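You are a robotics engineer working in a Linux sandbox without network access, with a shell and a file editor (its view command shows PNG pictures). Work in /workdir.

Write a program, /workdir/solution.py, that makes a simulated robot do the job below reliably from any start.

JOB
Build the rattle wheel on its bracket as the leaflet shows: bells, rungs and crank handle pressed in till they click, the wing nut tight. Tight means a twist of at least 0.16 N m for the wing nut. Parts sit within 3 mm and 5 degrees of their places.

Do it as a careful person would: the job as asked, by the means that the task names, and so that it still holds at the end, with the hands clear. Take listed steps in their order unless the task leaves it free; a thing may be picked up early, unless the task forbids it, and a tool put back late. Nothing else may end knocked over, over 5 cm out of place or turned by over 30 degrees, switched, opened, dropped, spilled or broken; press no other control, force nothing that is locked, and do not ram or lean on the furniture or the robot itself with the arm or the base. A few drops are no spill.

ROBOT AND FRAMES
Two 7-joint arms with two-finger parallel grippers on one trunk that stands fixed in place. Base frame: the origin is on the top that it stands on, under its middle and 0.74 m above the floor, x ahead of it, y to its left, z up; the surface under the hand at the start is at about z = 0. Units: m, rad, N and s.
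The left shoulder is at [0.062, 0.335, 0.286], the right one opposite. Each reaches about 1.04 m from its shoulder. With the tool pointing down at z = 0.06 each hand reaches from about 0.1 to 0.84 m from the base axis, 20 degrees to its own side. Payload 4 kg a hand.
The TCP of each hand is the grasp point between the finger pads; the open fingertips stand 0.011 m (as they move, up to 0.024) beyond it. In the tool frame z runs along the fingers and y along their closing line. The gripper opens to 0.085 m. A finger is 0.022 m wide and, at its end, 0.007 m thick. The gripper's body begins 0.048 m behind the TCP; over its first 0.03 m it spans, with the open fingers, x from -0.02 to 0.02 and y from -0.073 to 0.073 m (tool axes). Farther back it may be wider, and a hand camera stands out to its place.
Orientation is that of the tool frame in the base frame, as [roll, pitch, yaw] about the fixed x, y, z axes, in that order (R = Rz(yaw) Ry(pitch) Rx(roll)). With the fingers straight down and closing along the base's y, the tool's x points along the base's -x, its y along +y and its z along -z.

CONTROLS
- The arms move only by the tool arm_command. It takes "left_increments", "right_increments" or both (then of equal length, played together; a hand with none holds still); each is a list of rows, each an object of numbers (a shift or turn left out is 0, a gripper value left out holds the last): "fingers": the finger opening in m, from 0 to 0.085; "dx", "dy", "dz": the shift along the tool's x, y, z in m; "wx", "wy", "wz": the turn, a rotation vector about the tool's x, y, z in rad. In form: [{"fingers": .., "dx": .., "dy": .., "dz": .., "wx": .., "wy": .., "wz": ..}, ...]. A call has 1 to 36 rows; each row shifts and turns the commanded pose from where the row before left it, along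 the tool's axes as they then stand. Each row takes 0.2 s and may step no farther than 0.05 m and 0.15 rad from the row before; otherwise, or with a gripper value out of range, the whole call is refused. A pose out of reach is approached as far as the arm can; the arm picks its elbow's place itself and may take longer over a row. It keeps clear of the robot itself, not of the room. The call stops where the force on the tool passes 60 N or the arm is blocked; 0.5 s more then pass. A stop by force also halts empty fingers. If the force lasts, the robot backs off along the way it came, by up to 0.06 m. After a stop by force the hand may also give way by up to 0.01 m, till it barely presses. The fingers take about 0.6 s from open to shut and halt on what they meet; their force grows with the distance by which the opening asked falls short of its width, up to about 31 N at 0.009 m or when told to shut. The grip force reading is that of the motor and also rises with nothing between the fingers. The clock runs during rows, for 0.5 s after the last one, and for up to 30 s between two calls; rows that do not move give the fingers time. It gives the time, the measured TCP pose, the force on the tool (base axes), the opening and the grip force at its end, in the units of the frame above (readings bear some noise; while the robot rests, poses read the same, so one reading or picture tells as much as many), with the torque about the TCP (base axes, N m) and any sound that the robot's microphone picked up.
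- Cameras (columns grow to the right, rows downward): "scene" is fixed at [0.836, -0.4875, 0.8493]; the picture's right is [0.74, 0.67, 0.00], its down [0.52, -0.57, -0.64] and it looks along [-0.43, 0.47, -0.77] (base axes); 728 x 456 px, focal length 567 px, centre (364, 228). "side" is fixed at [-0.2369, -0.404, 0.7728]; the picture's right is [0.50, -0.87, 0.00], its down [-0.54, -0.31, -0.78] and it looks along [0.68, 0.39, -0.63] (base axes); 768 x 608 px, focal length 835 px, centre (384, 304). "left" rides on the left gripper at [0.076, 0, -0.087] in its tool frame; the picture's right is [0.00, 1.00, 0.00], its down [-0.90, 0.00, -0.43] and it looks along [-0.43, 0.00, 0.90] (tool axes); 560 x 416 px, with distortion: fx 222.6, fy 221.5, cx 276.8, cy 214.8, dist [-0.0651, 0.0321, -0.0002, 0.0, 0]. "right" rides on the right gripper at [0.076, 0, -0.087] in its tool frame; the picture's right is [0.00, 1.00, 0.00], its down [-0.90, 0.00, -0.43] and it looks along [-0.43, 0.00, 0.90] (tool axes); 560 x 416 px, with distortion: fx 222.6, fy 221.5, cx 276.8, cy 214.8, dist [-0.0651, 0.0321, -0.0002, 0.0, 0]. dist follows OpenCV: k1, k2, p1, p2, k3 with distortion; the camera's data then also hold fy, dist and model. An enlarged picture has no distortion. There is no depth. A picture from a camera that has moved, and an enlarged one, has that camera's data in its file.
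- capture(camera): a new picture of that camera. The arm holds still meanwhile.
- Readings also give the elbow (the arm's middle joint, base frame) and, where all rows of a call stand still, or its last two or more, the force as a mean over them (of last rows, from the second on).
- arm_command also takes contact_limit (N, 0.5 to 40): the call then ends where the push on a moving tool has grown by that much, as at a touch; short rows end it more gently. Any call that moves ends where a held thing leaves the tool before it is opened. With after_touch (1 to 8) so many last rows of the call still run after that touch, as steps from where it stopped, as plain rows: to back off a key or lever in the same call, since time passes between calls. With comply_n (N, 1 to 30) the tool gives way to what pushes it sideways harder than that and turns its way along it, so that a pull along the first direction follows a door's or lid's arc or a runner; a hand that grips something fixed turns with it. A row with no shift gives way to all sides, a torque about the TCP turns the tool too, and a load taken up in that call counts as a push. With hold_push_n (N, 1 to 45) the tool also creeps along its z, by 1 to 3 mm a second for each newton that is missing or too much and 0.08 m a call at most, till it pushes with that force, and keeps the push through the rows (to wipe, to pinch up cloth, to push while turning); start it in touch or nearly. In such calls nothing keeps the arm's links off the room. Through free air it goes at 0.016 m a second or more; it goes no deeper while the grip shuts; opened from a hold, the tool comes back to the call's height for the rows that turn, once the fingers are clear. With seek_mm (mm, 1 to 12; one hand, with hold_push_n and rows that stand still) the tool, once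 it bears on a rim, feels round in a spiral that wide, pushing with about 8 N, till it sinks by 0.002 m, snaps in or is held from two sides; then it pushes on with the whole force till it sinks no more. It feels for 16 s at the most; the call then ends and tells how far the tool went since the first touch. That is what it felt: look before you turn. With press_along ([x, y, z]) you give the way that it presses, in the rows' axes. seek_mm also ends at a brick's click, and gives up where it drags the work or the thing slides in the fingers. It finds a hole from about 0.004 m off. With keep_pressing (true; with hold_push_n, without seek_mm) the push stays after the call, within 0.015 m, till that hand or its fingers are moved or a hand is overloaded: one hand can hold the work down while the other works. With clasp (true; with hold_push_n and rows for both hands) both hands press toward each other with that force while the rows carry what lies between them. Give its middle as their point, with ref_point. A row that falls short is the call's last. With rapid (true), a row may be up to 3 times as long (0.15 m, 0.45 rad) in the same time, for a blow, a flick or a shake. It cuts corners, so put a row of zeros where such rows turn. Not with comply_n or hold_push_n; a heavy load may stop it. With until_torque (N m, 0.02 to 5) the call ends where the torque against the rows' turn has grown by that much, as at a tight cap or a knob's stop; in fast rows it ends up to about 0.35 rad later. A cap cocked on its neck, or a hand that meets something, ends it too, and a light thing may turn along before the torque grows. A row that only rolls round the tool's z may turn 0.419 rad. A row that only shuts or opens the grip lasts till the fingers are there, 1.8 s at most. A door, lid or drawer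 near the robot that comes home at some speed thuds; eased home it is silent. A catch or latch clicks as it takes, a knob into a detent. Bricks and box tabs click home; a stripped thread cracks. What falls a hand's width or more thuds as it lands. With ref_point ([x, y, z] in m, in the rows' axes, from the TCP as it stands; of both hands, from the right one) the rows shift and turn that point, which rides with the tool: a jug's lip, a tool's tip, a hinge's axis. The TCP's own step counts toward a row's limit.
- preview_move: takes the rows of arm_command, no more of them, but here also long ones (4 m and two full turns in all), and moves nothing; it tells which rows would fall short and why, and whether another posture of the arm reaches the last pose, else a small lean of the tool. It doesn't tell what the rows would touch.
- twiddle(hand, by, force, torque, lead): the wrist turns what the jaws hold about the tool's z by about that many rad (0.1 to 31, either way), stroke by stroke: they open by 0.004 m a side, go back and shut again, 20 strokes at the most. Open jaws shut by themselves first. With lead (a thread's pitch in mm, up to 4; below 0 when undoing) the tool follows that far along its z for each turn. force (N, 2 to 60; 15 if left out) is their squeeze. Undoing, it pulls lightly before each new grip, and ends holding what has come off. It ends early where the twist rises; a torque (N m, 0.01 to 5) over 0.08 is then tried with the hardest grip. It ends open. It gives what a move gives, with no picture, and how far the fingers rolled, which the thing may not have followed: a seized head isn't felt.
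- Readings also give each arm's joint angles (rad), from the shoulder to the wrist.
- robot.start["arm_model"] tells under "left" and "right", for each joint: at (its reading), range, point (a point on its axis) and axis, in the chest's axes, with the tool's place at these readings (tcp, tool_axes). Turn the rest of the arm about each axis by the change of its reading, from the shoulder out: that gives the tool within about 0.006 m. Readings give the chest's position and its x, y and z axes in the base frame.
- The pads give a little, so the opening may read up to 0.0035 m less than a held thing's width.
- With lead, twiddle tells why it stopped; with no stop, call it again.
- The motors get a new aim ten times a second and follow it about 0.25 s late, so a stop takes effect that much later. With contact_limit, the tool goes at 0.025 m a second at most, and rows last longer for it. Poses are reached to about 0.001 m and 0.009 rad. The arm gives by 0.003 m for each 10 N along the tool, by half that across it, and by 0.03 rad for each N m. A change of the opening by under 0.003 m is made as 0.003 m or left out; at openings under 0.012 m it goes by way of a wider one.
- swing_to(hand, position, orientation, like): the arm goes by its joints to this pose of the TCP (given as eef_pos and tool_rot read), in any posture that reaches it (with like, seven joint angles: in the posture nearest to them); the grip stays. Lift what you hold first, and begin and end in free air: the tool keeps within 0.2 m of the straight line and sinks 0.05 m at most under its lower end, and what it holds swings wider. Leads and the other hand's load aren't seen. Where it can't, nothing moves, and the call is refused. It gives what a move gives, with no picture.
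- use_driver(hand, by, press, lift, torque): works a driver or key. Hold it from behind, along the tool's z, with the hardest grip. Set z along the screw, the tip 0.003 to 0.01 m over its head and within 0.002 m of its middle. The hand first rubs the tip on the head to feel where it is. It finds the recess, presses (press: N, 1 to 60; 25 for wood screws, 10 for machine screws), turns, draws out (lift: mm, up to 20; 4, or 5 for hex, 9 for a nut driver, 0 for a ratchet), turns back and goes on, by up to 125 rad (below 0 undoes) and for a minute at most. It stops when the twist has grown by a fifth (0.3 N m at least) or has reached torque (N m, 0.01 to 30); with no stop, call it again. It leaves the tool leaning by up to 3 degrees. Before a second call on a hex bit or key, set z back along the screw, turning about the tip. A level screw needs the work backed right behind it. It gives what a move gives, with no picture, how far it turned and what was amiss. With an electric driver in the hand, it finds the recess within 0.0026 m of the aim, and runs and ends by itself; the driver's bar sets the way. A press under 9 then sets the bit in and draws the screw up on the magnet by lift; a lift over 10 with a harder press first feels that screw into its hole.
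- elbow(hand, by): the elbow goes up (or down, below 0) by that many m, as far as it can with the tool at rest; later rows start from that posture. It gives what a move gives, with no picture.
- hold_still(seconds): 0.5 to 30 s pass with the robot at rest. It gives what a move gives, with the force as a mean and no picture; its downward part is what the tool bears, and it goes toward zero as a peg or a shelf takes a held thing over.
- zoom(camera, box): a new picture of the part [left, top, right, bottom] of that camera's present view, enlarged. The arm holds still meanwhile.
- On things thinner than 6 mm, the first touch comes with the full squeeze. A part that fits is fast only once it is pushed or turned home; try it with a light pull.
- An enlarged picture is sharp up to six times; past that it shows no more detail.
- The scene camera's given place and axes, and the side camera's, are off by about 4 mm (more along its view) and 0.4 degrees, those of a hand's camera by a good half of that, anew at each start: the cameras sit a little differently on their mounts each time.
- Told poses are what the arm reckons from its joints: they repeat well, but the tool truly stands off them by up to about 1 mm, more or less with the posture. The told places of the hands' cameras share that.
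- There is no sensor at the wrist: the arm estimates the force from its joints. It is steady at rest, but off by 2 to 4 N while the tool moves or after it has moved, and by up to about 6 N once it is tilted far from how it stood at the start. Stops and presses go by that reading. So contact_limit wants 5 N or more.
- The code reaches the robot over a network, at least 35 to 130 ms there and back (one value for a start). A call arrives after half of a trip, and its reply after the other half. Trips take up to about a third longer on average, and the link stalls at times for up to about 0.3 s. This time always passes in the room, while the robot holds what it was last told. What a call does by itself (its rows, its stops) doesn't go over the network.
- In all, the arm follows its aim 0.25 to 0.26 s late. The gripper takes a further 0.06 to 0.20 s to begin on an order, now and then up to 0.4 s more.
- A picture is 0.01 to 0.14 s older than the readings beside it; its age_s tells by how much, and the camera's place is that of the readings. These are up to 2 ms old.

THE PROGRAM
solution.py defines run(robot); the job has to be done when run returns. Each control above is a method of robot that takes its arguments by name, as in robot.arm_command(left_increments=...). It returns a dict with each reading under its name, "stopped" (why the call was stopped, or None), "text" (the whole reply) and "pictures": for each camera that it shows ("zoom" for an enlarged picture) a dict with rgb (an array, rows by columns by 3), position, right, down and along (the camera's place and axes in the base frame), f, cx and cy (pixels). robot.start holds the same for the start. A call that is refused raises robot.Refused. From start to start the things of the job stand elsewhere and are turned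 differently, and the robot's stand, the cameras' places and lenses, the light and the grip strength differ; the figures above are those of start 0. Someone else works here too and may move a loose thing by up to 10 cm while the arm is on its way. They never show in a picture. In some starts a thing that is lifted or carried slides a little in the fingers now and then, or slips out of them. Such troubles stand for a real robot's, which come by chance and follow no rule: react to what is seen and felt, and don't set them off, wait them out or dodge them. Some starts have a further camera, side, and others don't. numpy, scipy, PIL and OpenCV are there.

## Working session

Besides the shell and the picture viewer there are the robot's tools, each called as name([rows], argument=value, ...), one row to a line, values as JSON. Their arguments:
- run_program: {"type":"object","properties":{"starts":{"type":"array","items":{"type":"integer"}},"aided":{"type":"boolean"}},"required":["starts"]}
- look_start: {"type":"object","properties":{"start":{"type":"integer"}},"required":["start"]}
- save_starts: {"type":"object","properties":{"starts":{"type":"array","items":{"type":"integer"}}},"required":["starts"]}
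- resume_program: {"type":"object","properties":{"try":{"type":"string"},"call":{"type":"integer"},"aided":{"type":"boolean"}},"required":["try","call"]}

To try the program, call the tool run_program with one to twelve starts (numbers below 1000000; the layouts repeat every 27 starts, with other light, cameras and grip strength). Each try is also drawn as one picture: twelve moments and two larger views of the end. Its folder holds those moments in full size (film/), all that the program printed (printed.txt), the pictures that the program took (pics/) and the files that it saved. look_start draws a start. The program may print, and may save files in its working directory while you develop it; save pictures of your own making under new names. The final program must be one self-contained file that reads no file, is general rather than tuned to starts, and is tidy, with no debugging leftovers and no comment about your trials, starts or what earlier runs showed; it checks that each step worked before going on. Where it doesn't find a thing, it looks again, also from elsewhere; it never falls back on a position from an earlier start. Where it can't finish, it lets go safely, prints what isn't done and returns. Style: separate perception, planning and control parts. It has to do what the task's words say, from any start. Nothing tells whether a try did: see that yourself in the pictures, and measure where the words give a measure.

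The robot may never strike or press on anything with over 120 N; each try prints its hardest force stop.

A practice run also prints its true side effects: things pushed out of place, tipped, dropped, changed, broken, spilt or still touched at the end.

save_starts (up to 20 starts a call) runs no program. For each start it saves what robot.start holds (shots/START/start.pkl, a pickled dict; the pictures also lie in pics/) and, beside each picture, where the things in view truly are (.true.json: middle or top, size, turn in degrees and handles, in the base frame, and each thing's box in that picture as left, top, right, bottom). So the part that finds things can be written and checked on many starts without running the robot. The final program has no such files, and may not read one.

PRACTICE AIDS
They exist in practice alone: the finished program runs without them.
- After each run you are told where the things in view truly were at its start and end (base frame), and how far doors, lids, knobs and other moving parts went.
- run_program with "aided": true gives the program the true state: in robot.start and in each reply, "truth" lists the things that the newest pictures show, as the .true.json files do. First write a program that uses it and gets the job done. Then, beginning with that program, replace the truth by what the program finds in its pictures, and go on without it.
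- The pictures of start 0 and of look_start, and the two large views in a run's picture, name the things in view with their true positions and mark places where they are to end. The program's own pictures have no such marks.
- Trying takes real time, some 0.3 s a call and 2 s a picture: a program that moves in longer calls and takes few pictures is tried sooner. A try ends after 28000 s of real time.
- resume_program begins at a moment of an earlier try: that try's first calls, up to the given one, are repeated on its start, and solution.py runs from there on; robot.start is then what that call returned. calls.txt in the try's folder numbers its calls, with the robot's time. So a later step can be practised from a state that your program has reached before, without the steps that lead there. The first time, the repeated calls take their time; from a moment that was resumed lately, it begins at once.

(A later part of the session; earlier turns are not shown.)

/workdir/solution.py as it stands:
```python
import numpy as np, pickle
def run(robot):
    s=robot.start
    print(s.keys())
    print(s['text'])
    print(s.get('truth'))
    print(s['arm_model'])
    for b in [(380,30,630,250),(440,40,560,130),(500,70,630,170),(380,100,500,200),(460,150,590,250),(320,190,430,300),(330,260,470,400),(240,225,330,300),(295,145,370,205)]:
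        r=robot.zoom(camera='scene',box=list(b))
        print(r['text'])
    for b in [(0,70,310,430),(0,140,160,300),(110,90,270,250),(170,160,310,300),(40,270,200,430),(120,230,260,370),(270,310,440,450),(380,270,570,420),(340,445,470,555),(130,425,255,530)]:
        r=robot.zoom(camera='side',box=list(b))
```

View /workdir/runs/001_start0/pics/010_zoom.png

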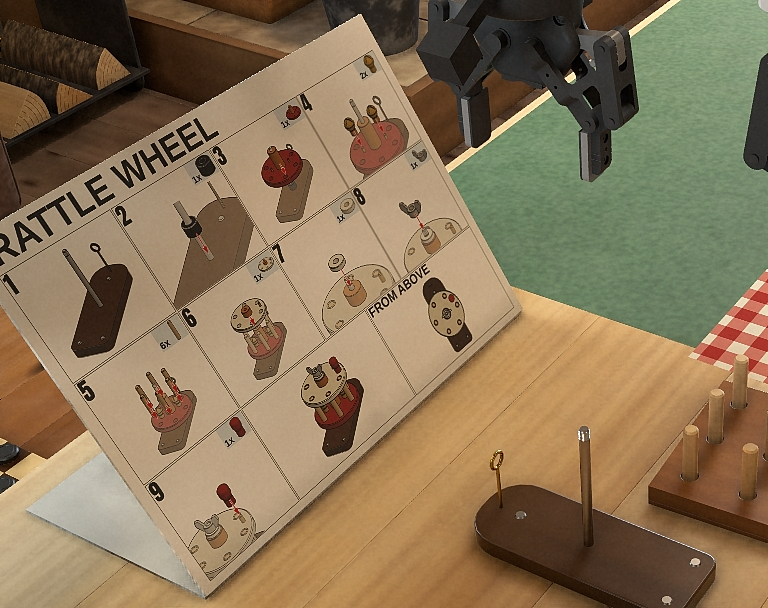

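View /workdir/runs/001_start0/pics/016_zoom.png

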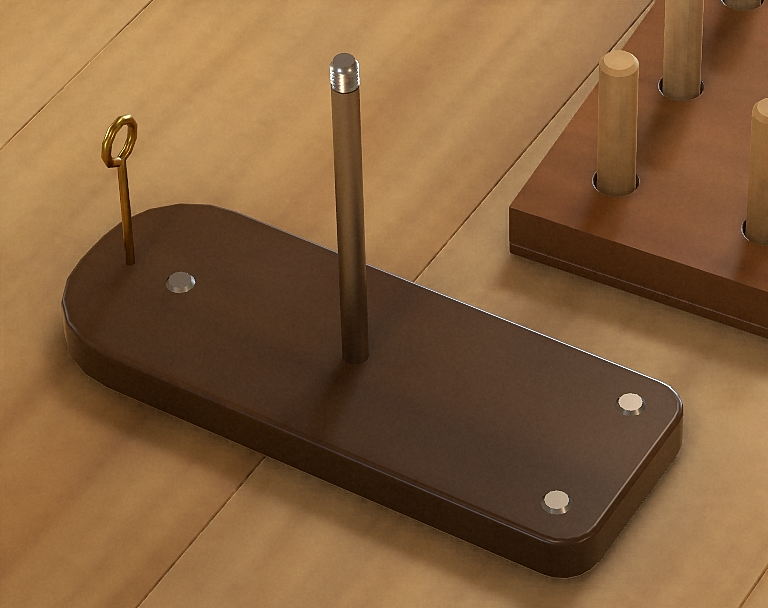

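View /workdir/runs/001_start0/pics/017_zoom.png

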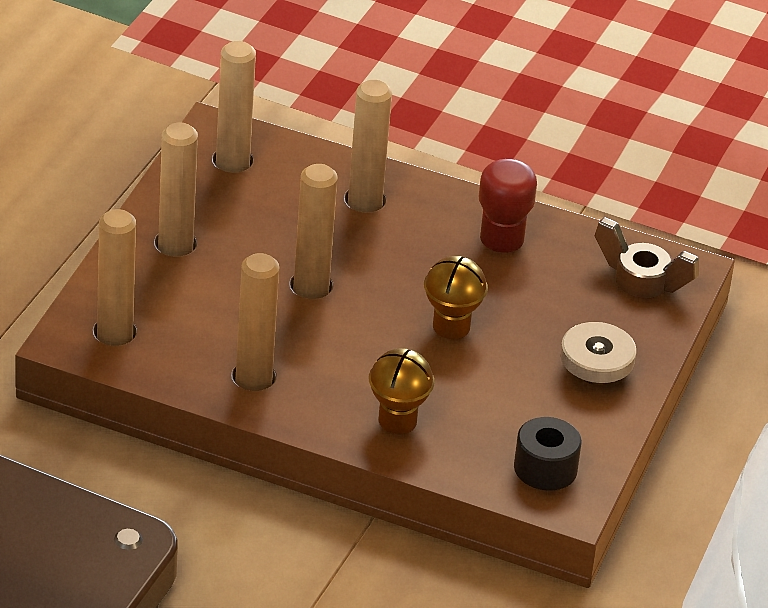

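View /workdir/runs/001_start0/pics/018_zoom.png

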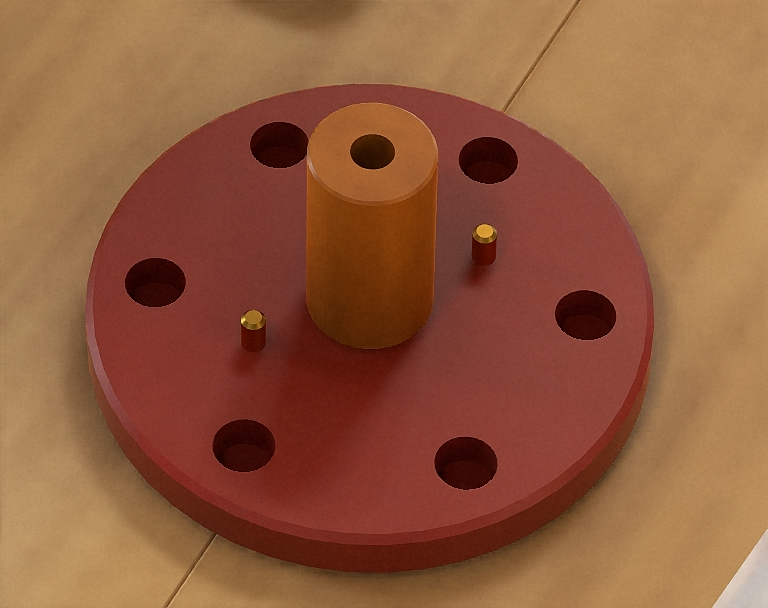

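View /workdir/runs/001_start0/pics/019_zoom.png

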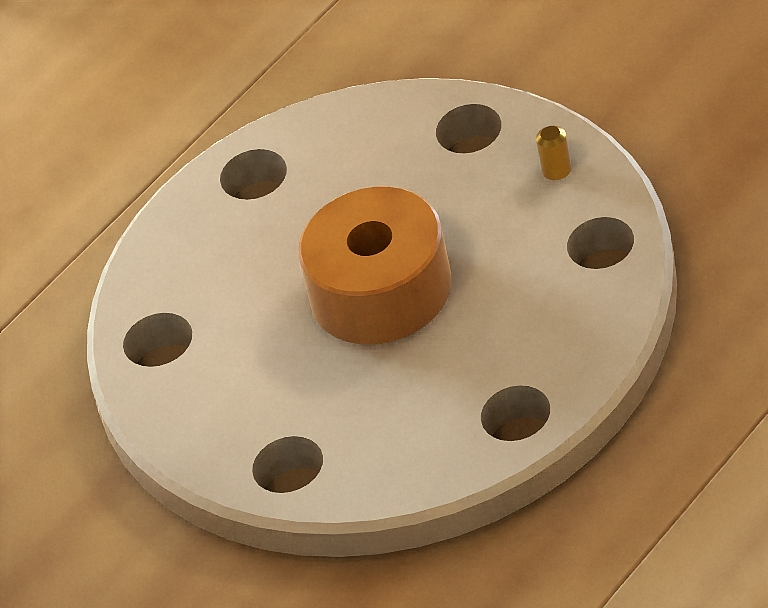

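View /workdir/runs/001_start0/pics/011_zoom.png

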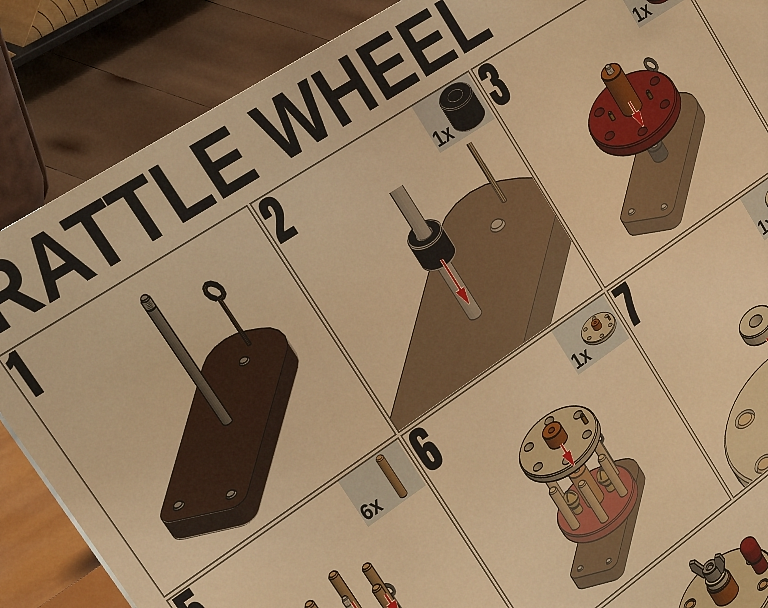

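View /workdir/runs/001_start0/pics/012_zoom.png

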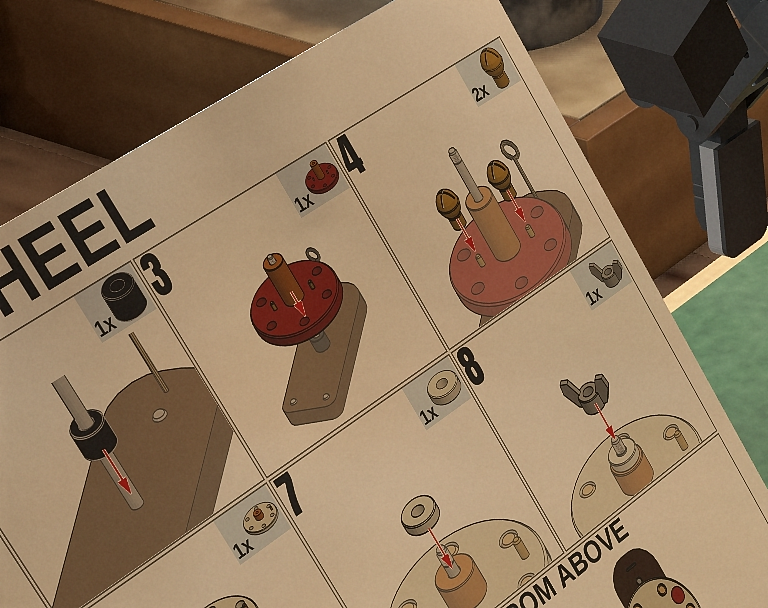

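View /workdir/runs/001_start0/pics/005_zoom.png

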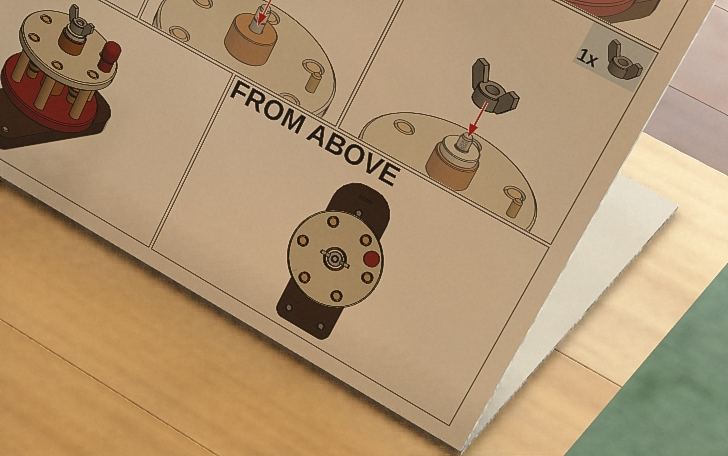

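View /workdir/runs/001_start0/pics/015_zoom.png

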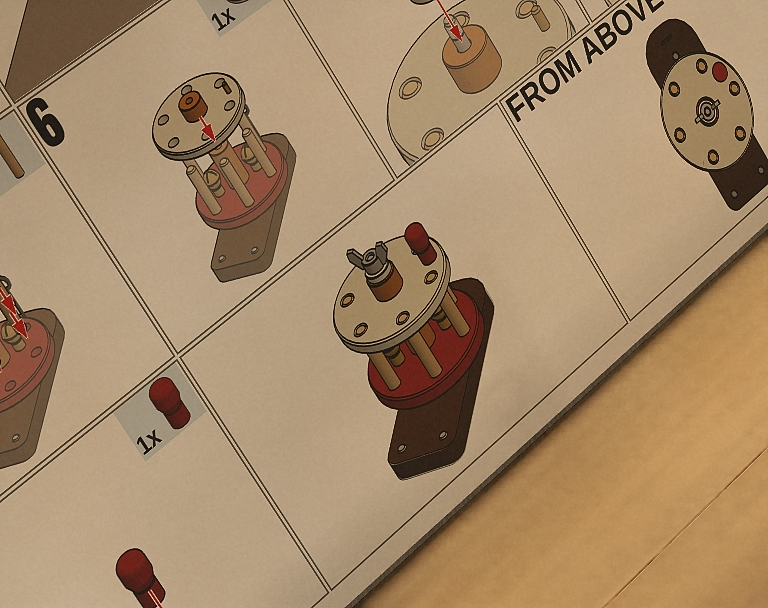

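View /workdir/runs/001_start0/film.png

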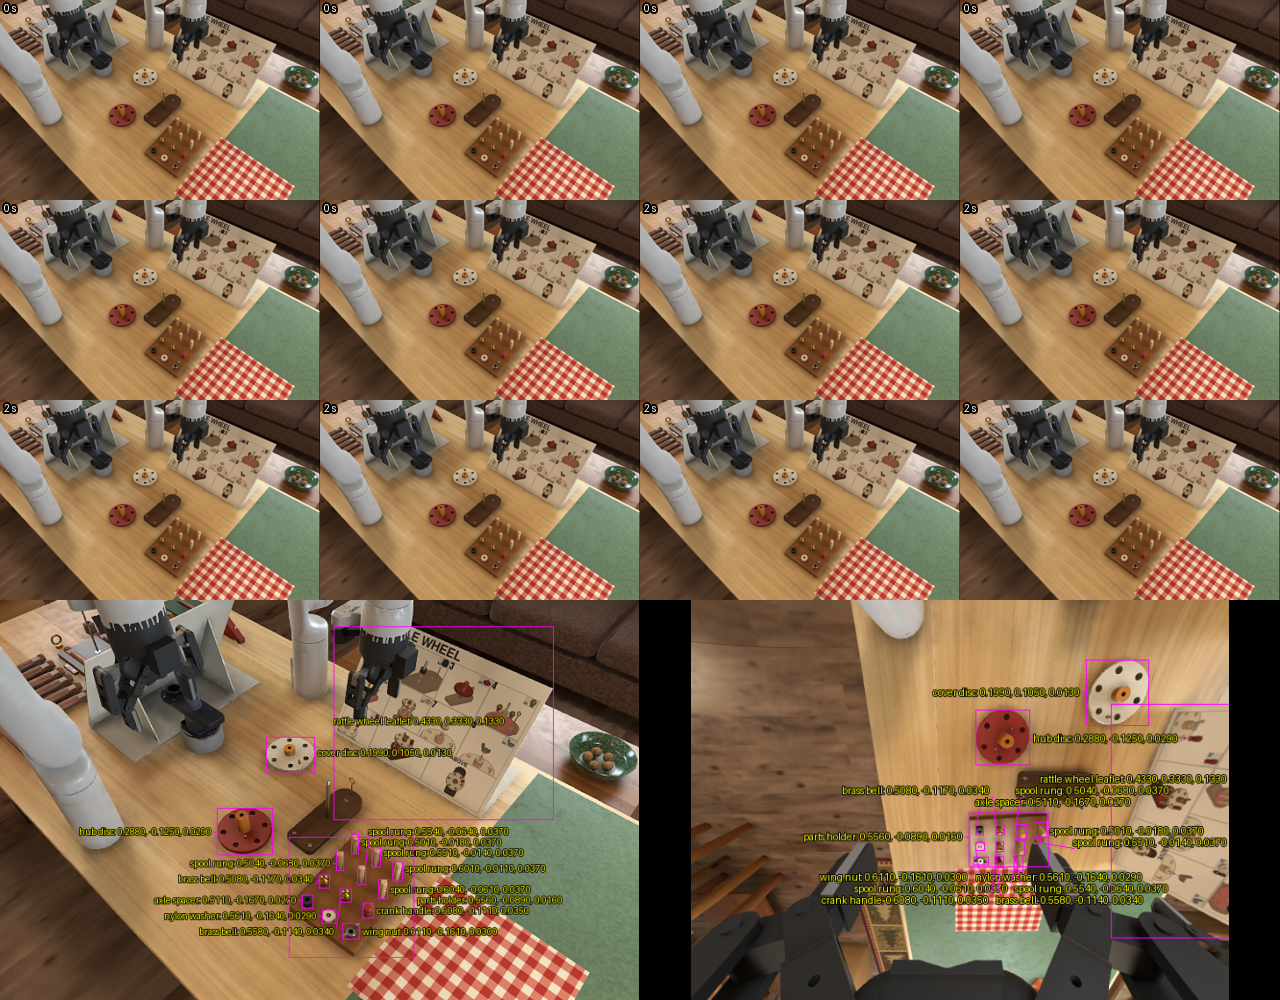

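```bash
cd /workdir; mkdir -p dev tmp; cat > dev/montage.py <<'E'
import pickle,sys,cv2,numpy as np
def mont(ims,cols,w=None):
    h=max(i.shape[0] for i in ims); ww=max(i.shape[1] for i in ims)
    rows=(len(ims)+cols-1)//cols
    M=np.zeros((rows*h,cols*ww,3),np.uint8)
    for k,i in enumerate(ims):
        M[k//cols*h:k//cols*h+i.shape[0],k%cols*ww:k%cols*ww+i.shape[1]]=i
    return M
if __name__=='__main__':
    cam=sys.argv[1]; ims=[]
    for s in sys.argv[3:]:
        d=pickle.load(open(f'shots/{s}/start.pkl','rb'))
        if cam in d['pictures']:
            im=d['pictures'][cam]['rgb'][:,:,::-1].copy(); cv2.putText(im,s,(5,25),0,1,(0,255,255),2); ims.append(im)
    cv2.imwrite(sys.argv[2],mont(ims,2 if cam in('scene','side') else 3))
E
python3 dev/montage.py scene tmp/a.png 1 2 3 4 5 6; python3 dev/montage.py scene tmp/b.png 7 8 9 10 11 12
python3 - <<'E'
import pickle,json,glob,numpy as np
for s in range(14):
    d=pickle.load(open(f'shots/{s}/start.pkl','rb'))
    print(s,list(d['pictures']),d['left_eef_pos'],d['right_eef_pos'],d['chest position'])
    for c,p in d['pictures'].items():
        print('   ',c,p['rgb'].shape,p['position'],p['along'],p['f'],p['cx'],p['cy'],p.get('dist'))
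    t=json.load(open(f'shots/{s}/pics/000_scene.true.json'))['things']
    print('   ',[(x['name'][:6],x['centre'][:2],x['yaw']) for x in t if x['name'] in('hub disc','cover disc','parts holder','rattle wheel leaflet','axle spacer','wing nut')], len(t))
E
```

```text
0 ['scene', 'right', 'left', 'side'] [0.4533, 0.0796, 0.3128] [0.3003, -0.2266, 0.4089] [-0.0, 0.0001, 0.2859]
    scene (456, 728, 3) [ 0.836  -0.4875  0.8493] [-0.4322  0.4749 -0.7666] 567.3 364.0 228.0 None
    right (416, 560, 3) [ 0.2237 -0.2269  0.496 ] [ 4.317e-01 -2.000e-04 -9.020e-01] 222.6 276.8 214.8 [-0.0651  0.0321 -0.0002  0.      0.    ]
    left (416, 560, 3) [0.3774 0.0806 0.4007] [ 4.339e-01  4.000e-04 -9.009e-01] 222.6 276.8 214.8 [-0.0651  0.0321 -0.0002  0.      0.    ]
    side (608, 768, 3) [-0.2369 -0.404   0.7728] [ 0.6753  0.389  -0.6266] 835.2 384.0 304.0 None
    [('axle s', [0.511, -0.167], -86.0), ('hub di', [0.288, -0.125], 114.0), ('cover ', [0.199, 0.105], -44.0), ('wing n', [0.611, -0.161], 84.0), ('rattle', [0.433, 0.333], 0.0), ('parts ', [0.556, -0.089], 4.0)] 16
1 ['scene', 'right', 'left', 'side'] [0.3531, 0.1291, 0.3861] [0.3439, -0.1535, 0.4165] [0.0001, -0.0, 0.2857]
    scene (456, 728, 3) [-0.2184 -0.3099  0.6772] [ 0.7373  0.3486 -0.5787] 626.4 364.0 228.0 None
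    right (416, 560, 3) [ 0.2675 -0.1533  0.5039] [ 0.4275 -0.002  -0.9041] 222.6 276.8 214.8 [-0.0651  0.0321 -0.0002  0.      0.    ]
    left (416, 560, 3) [0.2777 0.1297 0.4741] [ 4.270e-01  3.000e-04 -9.043e-01] 222.6 276.8 214.8 [-0.0651  0.0321 -0.0002  0.      0.    ]
    side (608, 768, 3) [ 0.8312 -0.4879  0.8047] [-0.4496  0.535  -0.7153] 772.6 384.0 304.0 None
    [('axle s', [0.528, -0.113], -85.0), ('hub di', [0.275, -0.054], 89.0), ('cover ', [0.298, 0.133], 84.0), ('wing n', [0.627, -0.104], 85.0), ('rattle', [0.438, 0.326], -5.0)] 15
2 ['scene', 'right', 'left', 'side'] [0.3683, 0.0762, 0.3628] [0.4157, -0.1974, 0.3289] [-0.0, -0.0001, 0.2859]
    scene (456, 728, 3) [ 0.8656 -0.3386  0.8756] [-0.4911  0.3416 -0.8013] 626.4 364.0 228.0 None
    right (416, 560, 3) [ 0.3389 -0.1973  0.4162] [ 0.4344 -0.003  -0.9008] 222.6 276.8 214.8 [-0.0651  0.0321 -0.0002  0.      0.    ]
    left (416, 560, 3) [0.2932 0.0771 0.4509] [ 0.4317 -0.0017 -0.902 ] 222.6 276.8 214.8 [-0.0651  0.0321 -0.0002  0.      0.    ]
    side (608, 768, 3) [-0.2092 -0.244   0.8139] [ 0.6756  0.1861 -0.7134] 827.1 384.0 304.0 None
    [('axle s', [0.494, -0.121], -96.0), ('hub di', [0.26, -0.124], -57.0), ('cover ', [0.211, 0.036], 93.0), ('wing n', [0.594, -0.132], 74.0), ('parts ', [0.552, -0.052], -6.0), ('rattle', [0.462, 0.324], -3.0)] 16
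3 ['scene', 'right', 'left', 'side'] [0.3634, 0.0968, 0.3688] [0.3691, -0.2747, 0.3605] [-0.0001, 0.0001, 0.2859]
    scene (456, 728, 3) [ 1.0309 -0.4995  0.6682] [-0.7007  0.4856 -0.5227] 626.4 364.0 228.0 None
    right (416, 560, 3) [ 0.2931 -0.2755  0.4476] [ 4.306e-01  5.000e-04 -9.025e-01] 222.6 276.8 214.8 [-0.0651  0.0321 -0.0002  0.      0.    ]
    left (416, 560, 3) [0.2875 0.0972 0.4568] [ 4.318e-01 -5.000e-04 -9.020e-01] 222.6 276.8 214.8 [-0.0651  0.0321 -0.0002  0.      0.    ]
    side (608, 768, 3) [-0.2216 -0.4931  0.8368] [ 0.5905  0.4428 -0.6747] 835.2 384.0 304.0 None
    [('axle s', [0.422, -0.147], -95.0), ('hub di', [0.192, -0.135], 134.0), ('cover ', [0.117, 0.162], 117.0), ('wing n', [0.522, -0.157], 75.0), ('rattle', [0.479, 0.247], 3.0), ('parts ', [0.479, -0.077], -5.0)] 16
4 ['scene', 'right', 'left', 'side'] [0.359, 0.1116, 0.4063] [0.4142, -0.2, 0.3531] [-0.0001, 0.0002, 0.2859]
    scene (456, 728, 3) [1.1478 0.2548 0.8881] [-0.569  -0.2949 -0.7676] 553.1 364.0 228.0 None
    right (416, 560, 3) [ 0.3381 -0.2013  0.4404] [ 0.4298 -0.0011 -0.903 ] 222.6 276.8 214.8 [-0.0651  0.0321 -0.0002  0.      0.    ]
    left (416, 560, 3) [0.2826 0.112  0.4946] [ 4.294e-01  2.000e-04 -9.031e-01] 222.6 276.8 214.8 [-0.0651  0.0321 -0.0002  0.      0.    ]
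    side (608, 768, 3) [0.1481 0.4901 0.7281] [ 0.5525 -0.5884 -0.5904] 835.2 384.0 304.0 None
    [('axle s', [0.608, 0.027], 96.0), ('hub di', [0.808, 0.091], -88.0), ('cover ', [0.883, -0.093], 153.0), ('wing n', [0.508, 0.017], -94.0), ('rattle', [0.684, -0.314], 175.0), ('parts ', [0.565, -0.053], -174.0)] 16
5 ['scene', 'right', 'left', 'side'] [0.3697, 0.0704, 0.4194] [0.3755, -0.2659, 0.3329] [0.0, -0.0, 0.2858]
    scene (456, 728, 3) [ 1.1596 -0.3546  0.6688] [-0.7941  0.2898 -0.5342] 612.9 364.0 228.0 None
    right (416, 560, 3) [ 0.3002 -0.2663  0.4203] [ 4.305e-01 -1.000e-04 -9.026e-01] 222.6 276.8 214.8 [-0.0651  0.0321 -0.0002  0.      0.    ]
    left (416, 560, 3) [0.2934 0.07   0.5073] [ 4.300e-01  7.000e-04 -9.028e-01] 222.6 276.8 214.8 [-0.0651  0.0321 -0.0002  0.      0.    ]
    side (608, 768, 3) [ 1.5026 -1.0379  1.0469] [-0.6216  0.5941 -0.5105] 835.2 384.0 304.0 None
    [('axle s', [0.532, -0.207], -65.0), ('hub di', [0.321, -0.188], -6.0), ('cover ', [0.286, 0.055], 105.0), ('wing n', [0.623, -0.166], 105.0), ('parts ', [0.546, -0.118], 25.0), ('rattle', [0.505, 0.325], -2.0)] 16
6 ['scene', 'right', 'left', 'side'] [0.366, 0.0853, 0.342] [0.3756, -0.2654, 0.348] [-0.0002, 0.0002, 0.2858]
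    scene (456, 728, 3) [ 0.9337 -0.5391  0.6792] [-0.5857  0.5636 -0.5825] 573.9 364.0 228.0 None
    right (416, 560, 3) [ 0.3005 -0.2643  0.4352] [ 0.4324 -0.0012 -0.9017] 222.6 276.8 214.8 [-0.0651  0.0321 -0.0002  0.      0.    ]
    left (416, 560, 3) [0.2909 0.0846 0.4299] [ 4.312e-01  3.000e-04 -9.022e-01] 222.6 276.8 214.8 [-0.0651  0.0321 -0.0002  0.      0.    ]
    side (608, 768, 3) [-0.3312 -0.1871  0.6792] [ 0.8034  0.0986 -0.5872] 768.8 384.0 304.0 None
    [('axle s', [0.522, -0.139], -91.0), ('hub di', [0.18, -0.081], -104.0), ('cover ', [0.213, 0.084], 89.0), ('wing n', [0.622, -0.141], 79.0), ('rattle', [0.512, 0.256], -10.0), ('parts ', [0.574, -0.065], -1.0)] 16
7 ['scene', 'right', 'left', 'side'] [0.338, 0.1655, 0.3739] [0.3654, -0.0888, 0.3566] [0.0001, 0.0001, 0.2858]
    scene (456, 728, 3) [1.0197 0.5354 0.8882] [-0.4196 -0.5378 -0.7313] 625.9 364.0 228.0 None
    right (416, 560, 3) [ 0.2894 -0.09    0.4438] [ 0.4309  0.0015 -0.9024] 222.6 276.8 214.8 [-0.0651  0.0321 -0.0002  0.      0.    ]
    left (416, 560, 3) [0.2614 0.1658 0.4619] [ 0.4303  0.0029 -0.9027] 222.6 276.8 214.8 [-0.0651  0.0321 -0.0002  0.      0.    ]
    side (608, 768, 3) [0.1072 0.5627 0.7893] [ 0.6026 -0.4982 -0.6234] 835.2 384.0 304.0 None
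    [('axle s', [0.624, 0.142], 79.0), ('hub di', [0.82, 0.061], -22.0), ('cover ', [0.82, -0.117], 101.0), ('wing n', [0.526, 0.162], -111.0), ('parts ', [0.561, 0.079], 169.0)] 16
8 ['scene', 'right', 'left', 'side'] [0.4377, 0.1403, 0.3525] [0.3822, -0.2564, 0.359] [-0.0, 0.0001, 0.2857]
    scene (456, 728, 3) [ 1.1237 -0.4047  0.6557] [-0.74    0.4322 -0.5153] 626.4 364.0 228.0 None
    right (416, 560, 3) [ 0.3061 -0.2551  0.4462] [ 4.328e-01  6.000e-04 -9.016e-01] 222.6 276.8 214.8 [-0.0651  0.0321 -0.0002  0.      0.    ]
    left (416, 560, 3) [0.3631 0.1399 0.4407] [ 4.319e-01  3.000e-04 -9.019e-01] 222.6 276.8 214.8 [-0.0651  0.0321 -0.0002  0.      0.    ]
    side (608, 768, 3) [ 1.8481 -0.1246  1.0186] [-0.8557  0.0327 -0.5165] 835.2 384.0 304.0 None
    [('axle s', [0.474, -0.119], -108.0), ('hub di', [0.189, -0.134], -103.0), ('cover ', [0.184, 0.06], 102.0), ('wing n', [0.57, -0.149], 62.0), ('rattle', [0.528, 0.255], 18.0), ('parts ', [0.545, -0.063], -18.0)] 16
9 ['scene', 'right', 'left', 'side'] [0.3537, 0.1288, 0.3691] [0.4347, -0.1506, 0.314] [-0.0001, 0.0, 0.2859]
    scene (456, 728, 3) [ 0.906  -0.1577  0.8546] [-0.5729  0.1558 -0.8047] 626.4 364.0 228.0 None
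    right (416, 560, 3) [ 0.3595 -0.1517  0.4013] [ 0.4311 -0.001  -0.9023] 222.6 276.8 214.8 [-0.0651  0.0321 -0.0002  0.      0.    ]
    left (416, 560, 3) [0.277  0.1288 0.4569] [ 4.302e-01 -7.000e-04 -9.028e-01] 222.6 276.8 214.8 [-0.0651  0.0321 -0.0002  0.      0.    ]
    side (608, 768, 3) [-0.0873 -0.3561  0.8547] [ 0.5435  0.386  -0.7454] 835.2 384.0 304.0 None
    [('axle s', [0.482, -0.055], -95.0), ('hub di', [0.313, -0.111], -69.0), ('cover ', [0.192, 0.079], -2.0), ('wing n', [0.582, -0.065], 75.0), ('rattle', [0.445, 0.303], 2.0), ('parts ', [0.539, 0.015], -5.0)] 16
10 ['scene', 'right', 'left', 'side'] [0.458, -0.0407, 0.3893] [0.4097, -0.4478, 0.3838] [0.0001, 0.0, 0.2857]
    scene (456, 728, 3) [ 1.2654 -0.4953  0.6634] [-0.8061  0.1105 -0.5814] 560.7 364.0 228.0 None
    right (416, 560, 3) [ 0.3344 -0.4485  0.471 ] [ 0.4313  0.001  -0.9022] 222.6 276.8 214.8 [-0.0651  0.0321 -0.0002  0.      0.    ]
    left (416, 560, 3) [ 0.3818 -0.0411  0.4772] [ 4.300e-01 -8.000e-04 -9.028e-01] 222.6 276.8 214.8 [-0.0651  0.0321 -0.0002  0.      0.    ]
    side (608, 768, 3) [ 1.8939 -0.6147  1.0549] [-0.8252  0.1359 -0.5483] 835.2 384.0 304.0 None
    [('axle s', [0.571, -0.372], 34.0), ('hub di', [0.768, -0.34], -156.0), ('cover ', [0.686, -0.548], -60.0), ('wing n', [0.514, -0.289], -156.0), ('rattle', [0.391, -0.693], 139.0), ('parts ', [0.48, -0.373], 124.0)] 16
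11 ['scene', 'right', 'left', 'side'] [0.4308, 0.1608, 0.3305] [0.3532, -0.1303, 0.3812] [0.0, 0.0002, 0.2859]
    scene (456, 728, 3) [ 0.9835 -0.0509  0.8822] [-0.5911  0.0295 -0.806 ] 626.4 364.0 228.0 None
    right (416, 560, 3) [ 0.2777 -0.1312  0.4686] [ 4.318e-01  4.000e-04 -9.020e-01] 222.6 276.8 214.8 [-0.0651  0.0321 -0.0002  0.      0.    ]
    left (416, 560, 3) [0.354  0.1608 0.4184] [ 0.4343  0.0017 -0.9008] 222.6 276.8 214.8 [-0.0651  0.0321 -0.0002  0.      0.    ]
    side (608, 768, 3) [ 1.387  -0.4822  1.4408] [-0.5501  0.3151 -0.7734] 835.2 384.0 304.0 None
    [('axle s', [0.518, -0.058], -94.0), ('hub di', [0.206, -0.106], 103.0), ('cover ', [0.158, 0.12], -154.0), ('wing n', [0.618, -0.065], 76.0), ('rattle', [0.517, 0.289], 17.0), ('parts ', [0.573, 0.013], -4.0)] 16
12 ['scene', 'right', 'left', 'side'] [0.5418, -0.0361, 0.2894] [0.3794, -0.5196, 0.3411] [-0.0, -0.0002, 0.286]
    scene (456, 728, 3) [ 1.1438 -0.6677  0.9064] [-0.5286  0.2749 -0.8031] 610.1 364.0 228.0 None
    right (416, 560, 3) [ 0.3047 -0.5192  0.4283] [ 0.4302 -0.0014 -0.9027] 222.6 276.8 214.8 [-0.0651  0.0321 -0.0002  0.      0.    ]
    left (416, 560, 3) [ 0.4662 -0.0368  0.3772] [ 0.4295 -0.0011 -0.903 ] 222.6 276.8 214.8 [-0.0651  0.0321 -0.0002  0.      0.    ]
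    side (608, 768, 3) [ 0.5698 -1.1165  0.7225] [-0.0045  0.7295 -0.684 ] 644.3 384.0 304.0 None
    [('axle s', [0.657, -0.323], 41.0), ('hub di', [0.734, -0.685], -155.0), ('cover ', [0.596, -0.6], -40.0), ('wing n', [0.591, -0.248], -149.0), ('rattle', [0.422, -0.721], 137.0)] 16
13 ['scene', 'right', 'left', 'side'] [0.3584, 0.1145, 0.3712] [0.3398, -0.1615, 0.4105] [0.0001, 0.0001, 0.2858]
    scene (456, 728, 3) [ 0.9815 -0.3889  0.8537] [-0.5765  0.3688 -0.7291] 626.4 364.0 228.0 None
    right (416, 560, 3) [ 0.2631 -0.1611  0.498 ] [ 4.302e-01  3.000e-04 -9.027e-01] 222.6 276.8 214.8 [-0.0651  0.0321 -0.0002  0.      0.    ]
    left (416, 560, 3) [0.2835 0.1153 0.4594] [ 4.310e-01  2.000e-04 -9.023e-01] 222.6 276.8 214.8 [-0.0651  0.0321 -0.0002  0.      0.    ]
    side (608, 768, 3) [-0.3183 -0.3286  0.8537] [ 0.6543  0.3507 -0.67  ] 835.2 384.0 304.0 None
    [('axle s', [0.524, -0.17], -71.0), ('hub di', [0.296, 0.025], 141.0), ('cover ', [0.106, 0.161], -149.0), ('wing n', [0.619, -0.137], 99.0), ('rattle', [0.514, 0.323], 0.0)] 15
```

View /workdir/tmp/a.png

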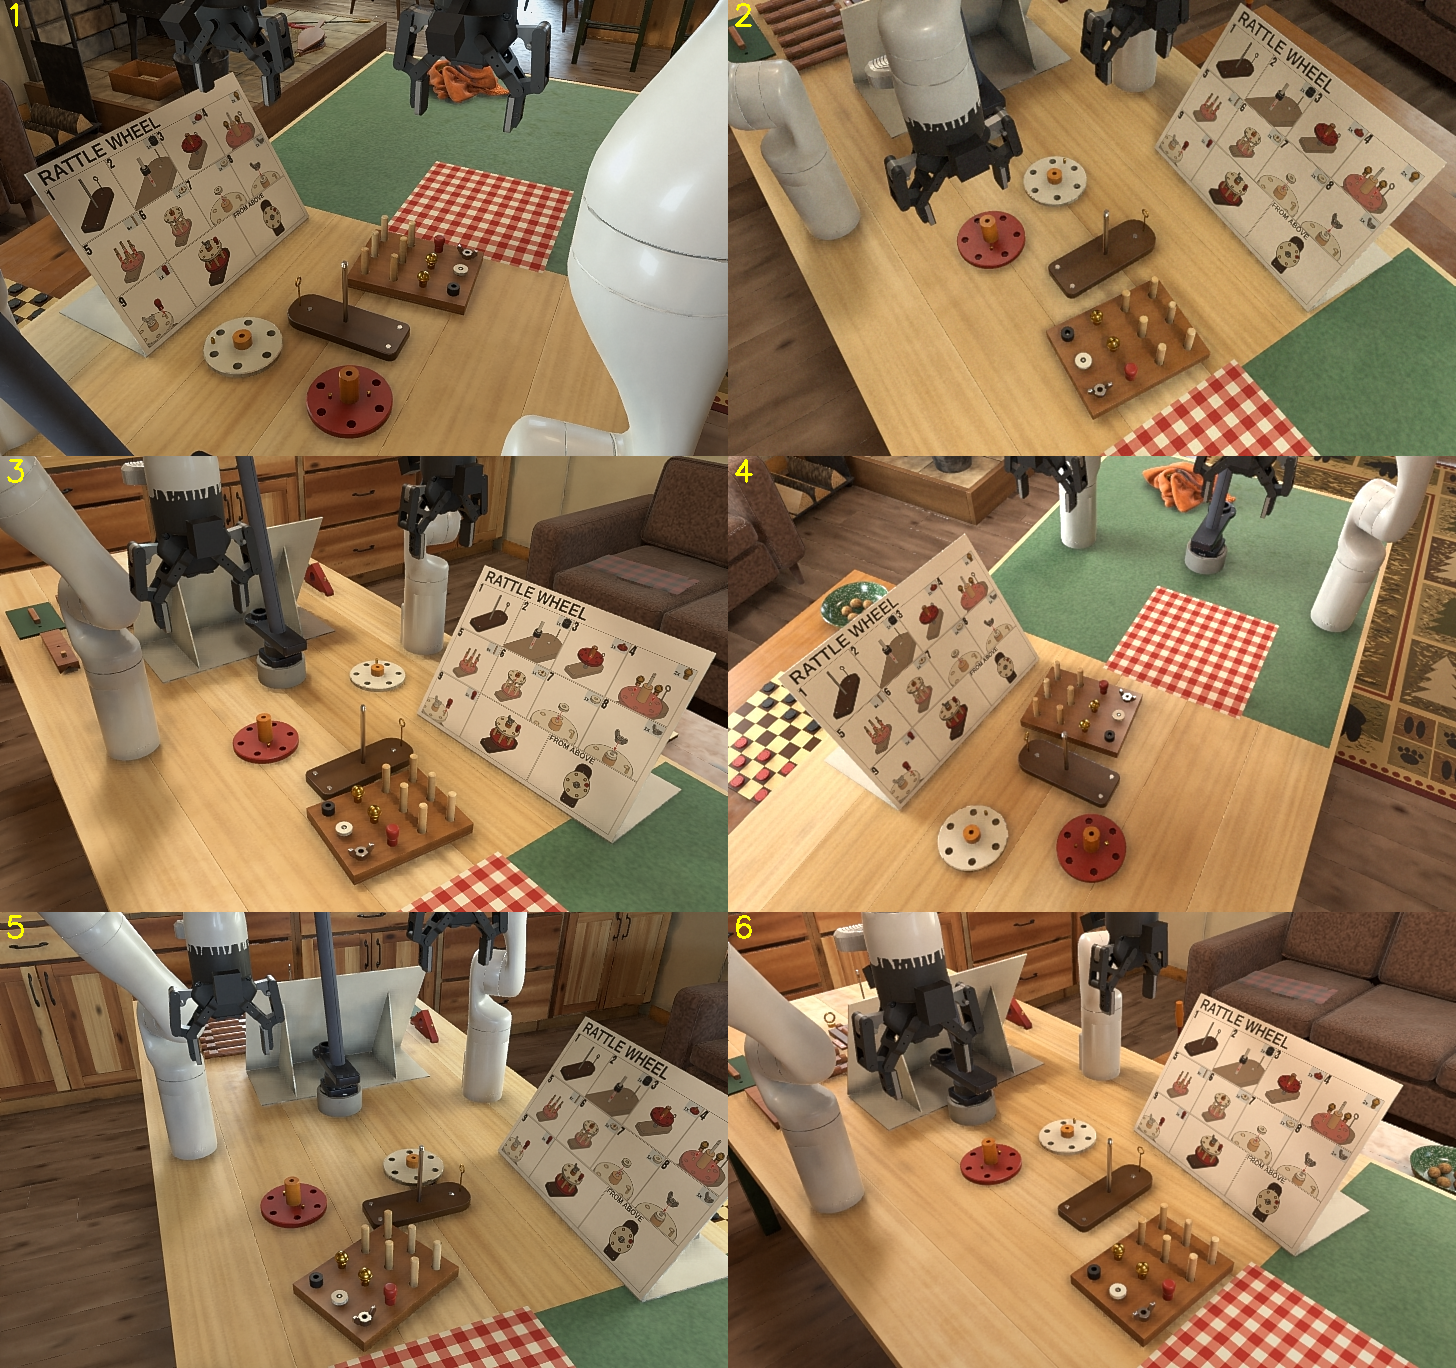

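View /workdir/tmp/b.png

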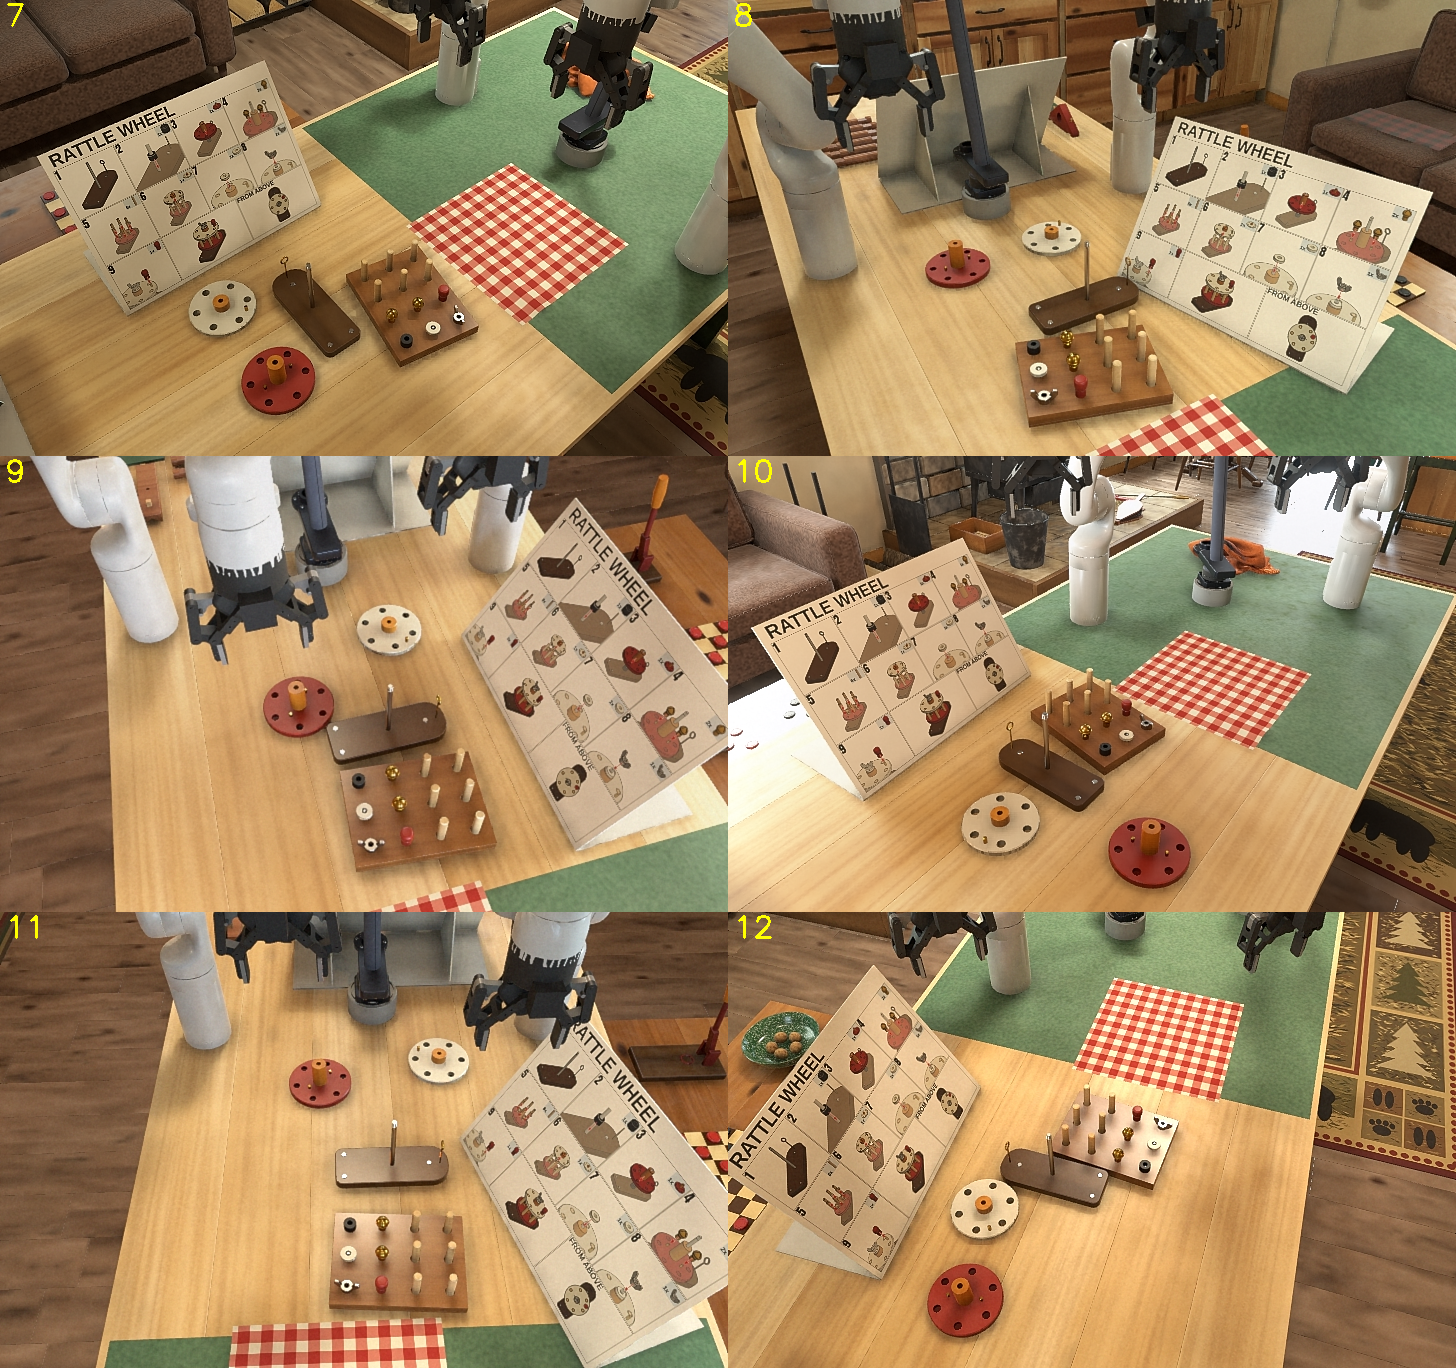

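```bash
cd /workdir; cat > dev/base.py <<'E'
import numpy as np, pickle, time, os, sys
from scipy.spatial.transform import Rotation as Rot
def Rof(r,h): return Rot.from_euler('xyz',r[h+'_tool_rot']).as_matrix()
def Pof(r,h): return np.array(r[h+'_eef_pos'],float)
def down(yaw,tilt=0):
    "yaw: heading of the tool's -x"
    return Rot.from_euler('z',yaw).as_matrix()@Rot.from_euler('y',-tilt).as_matrix()@np.diag([-1.,1,-1])
class Bot:
    def __init__(s,robot):
        s.r=robot; s.last=robot.start; s.log=[]
    def rows(s,h,p,R,step=0.04,rstep=0.14,fingers=None):
        p0,R0=Pof(s.last,h),Rof(s.last,h)
        w=Rot.from_matrix(R0.T@R).as_rotvec(); d=np.asarray(p)-p0
        n=max(1,int(np.ceil(max(np.linalg.norm(d)/step,np.linalg.norm(w)/rstep))))
        rows=[];Rc=R0
        for i in range(n):
            t=Rc.T@d/n
            rows.append(dict(dx=t[0],dy=t[1],dz=t[2],wx=w[0]/n,wy=w[1]/n,wz=w[2]/n))
            Rc=Rc@Rot.from_rotvec(w/n).as_matrix()
        rows=[{k:float(v) for k,v in r.items()} for r in rows]
        if fingers is not None: rows[0]['fingers']=fingers
        return rows
    def cmd(s,h,rows,**kw):
        t=time.time()
        s.last=s.r.arm_command(**{h+'_increments':rows},**kw); s.dt=time.time()-t
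        return s.last
    def move(s,h,p,R,step=0.04,fingers=None,**kw):
        r=s.cmd(h,s.rows(h,p,R,step,fingers=fingers),**kw)
        print('move',h,np.round(p,4),'err mm',np.round((Pof(r,h)-p)*1e3,1),'mrad',np.round(Rot.from_matrix(Rof(r,h)@R.T).as_rotvec()*1e3,1),'F',r[h+'_ft_force'],'gap',r[h+'_finger_gap'],r['stopped'],'t',r['clock'],'real %.1f'%s.dt,list(r.get('pictures',{})))
        return r
    def look(s,h,pt,size,tag=''):
        p,R=Pof(s.last,h),Rof(s.last,h)
        c=R.T@(np.asarray(pt)-p)-np.array([0.076,0,-0.087])
        A=np.array([[0,1,0],[-0.902,0,-0.431],[-0.431,0,0.902]])
        q=A@c; x,y=q[:2]/q[2]; r2=x*x+y*y; k=1-0.0651*r2+0.0321*r2*r2
        u,v=276.8+222.6*x*k,214.8+221.5*y*k
        hh=max(222*size/q[2]/2,416/12); hw=hh*560/416
        box=[int(max(0,u-hw)),int(max(0,v-hh)),int(min(560,u+hw)),int(min(416,v+hh))]
        t=time.time()
        r=s.r.zoom(camera=h,box=box)
        pic=r['pictures']['zoom']
        s.log.append(dict(tag=tag,hand=h,p=p,R=R,pic=pic,box=box,gap=s.last[h+'_finger_gap'],q=s.last[h+'_joint angles']))
        print('look',tag,box,r['text'][:200],'real %.1f'%(time.time()-t))
        return r
    def save(s,name='log.pkl'):
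        pickle.dump(s.log,open(name,'wb'))
E
cat > dev/x1.py <<'E'
def run(robot):
    b=Bot(robot); h='right'
    print(os.getcwd(), os.listdir('.'), [m for m in dir(robot) if not m.startswith('_')])
    b.move('left',np.array([0.3,0.33,0.42]),down(0))
    print(b.last['text'])
    hub=np.array([0.288,-0.125,0.014]); cov=np.array([0.199,0.105,0.01]); ax=np.array([0.405,0.012,0.06])
    b.move(h,np.array([0.288,-0.125,0.25]),down(0))
    for yaw in (0,-1.57,-3.14):
        pass
    r=robot.capture(camera=h); print(r['text'], r.keys(), {k:v for k,v in r['pictures'][h].items() if k!='rgb'})
    rows=[dict(wz=0.14)]*12
    print(robot.preview_move(right_increments=rows)['text'])
    rows=[dict(wz=-0.14)]*12
    print(robot.preview_move(right_increments=rows))
    for yaw in (0,0.8,1.6,2.4,3.1):
        b.move(h,np.array([0.288,-0.125,0.16]),down(yaw))
        b.move(h,np.array([0.288,-0.125,0.16]),down(yaw))
        print(b.last[h+'_joint angles'])
        r=b.look(h,hub+[0,0,0.01],0.14,'hub')
    print(r.keys(),{k:v for k,v in r['pictures']['zoom'].items() if k!='rgb'})
    b.save()
E
cat dev/base.py dev/x1.py > solution.py
```

```text
(no output)
```

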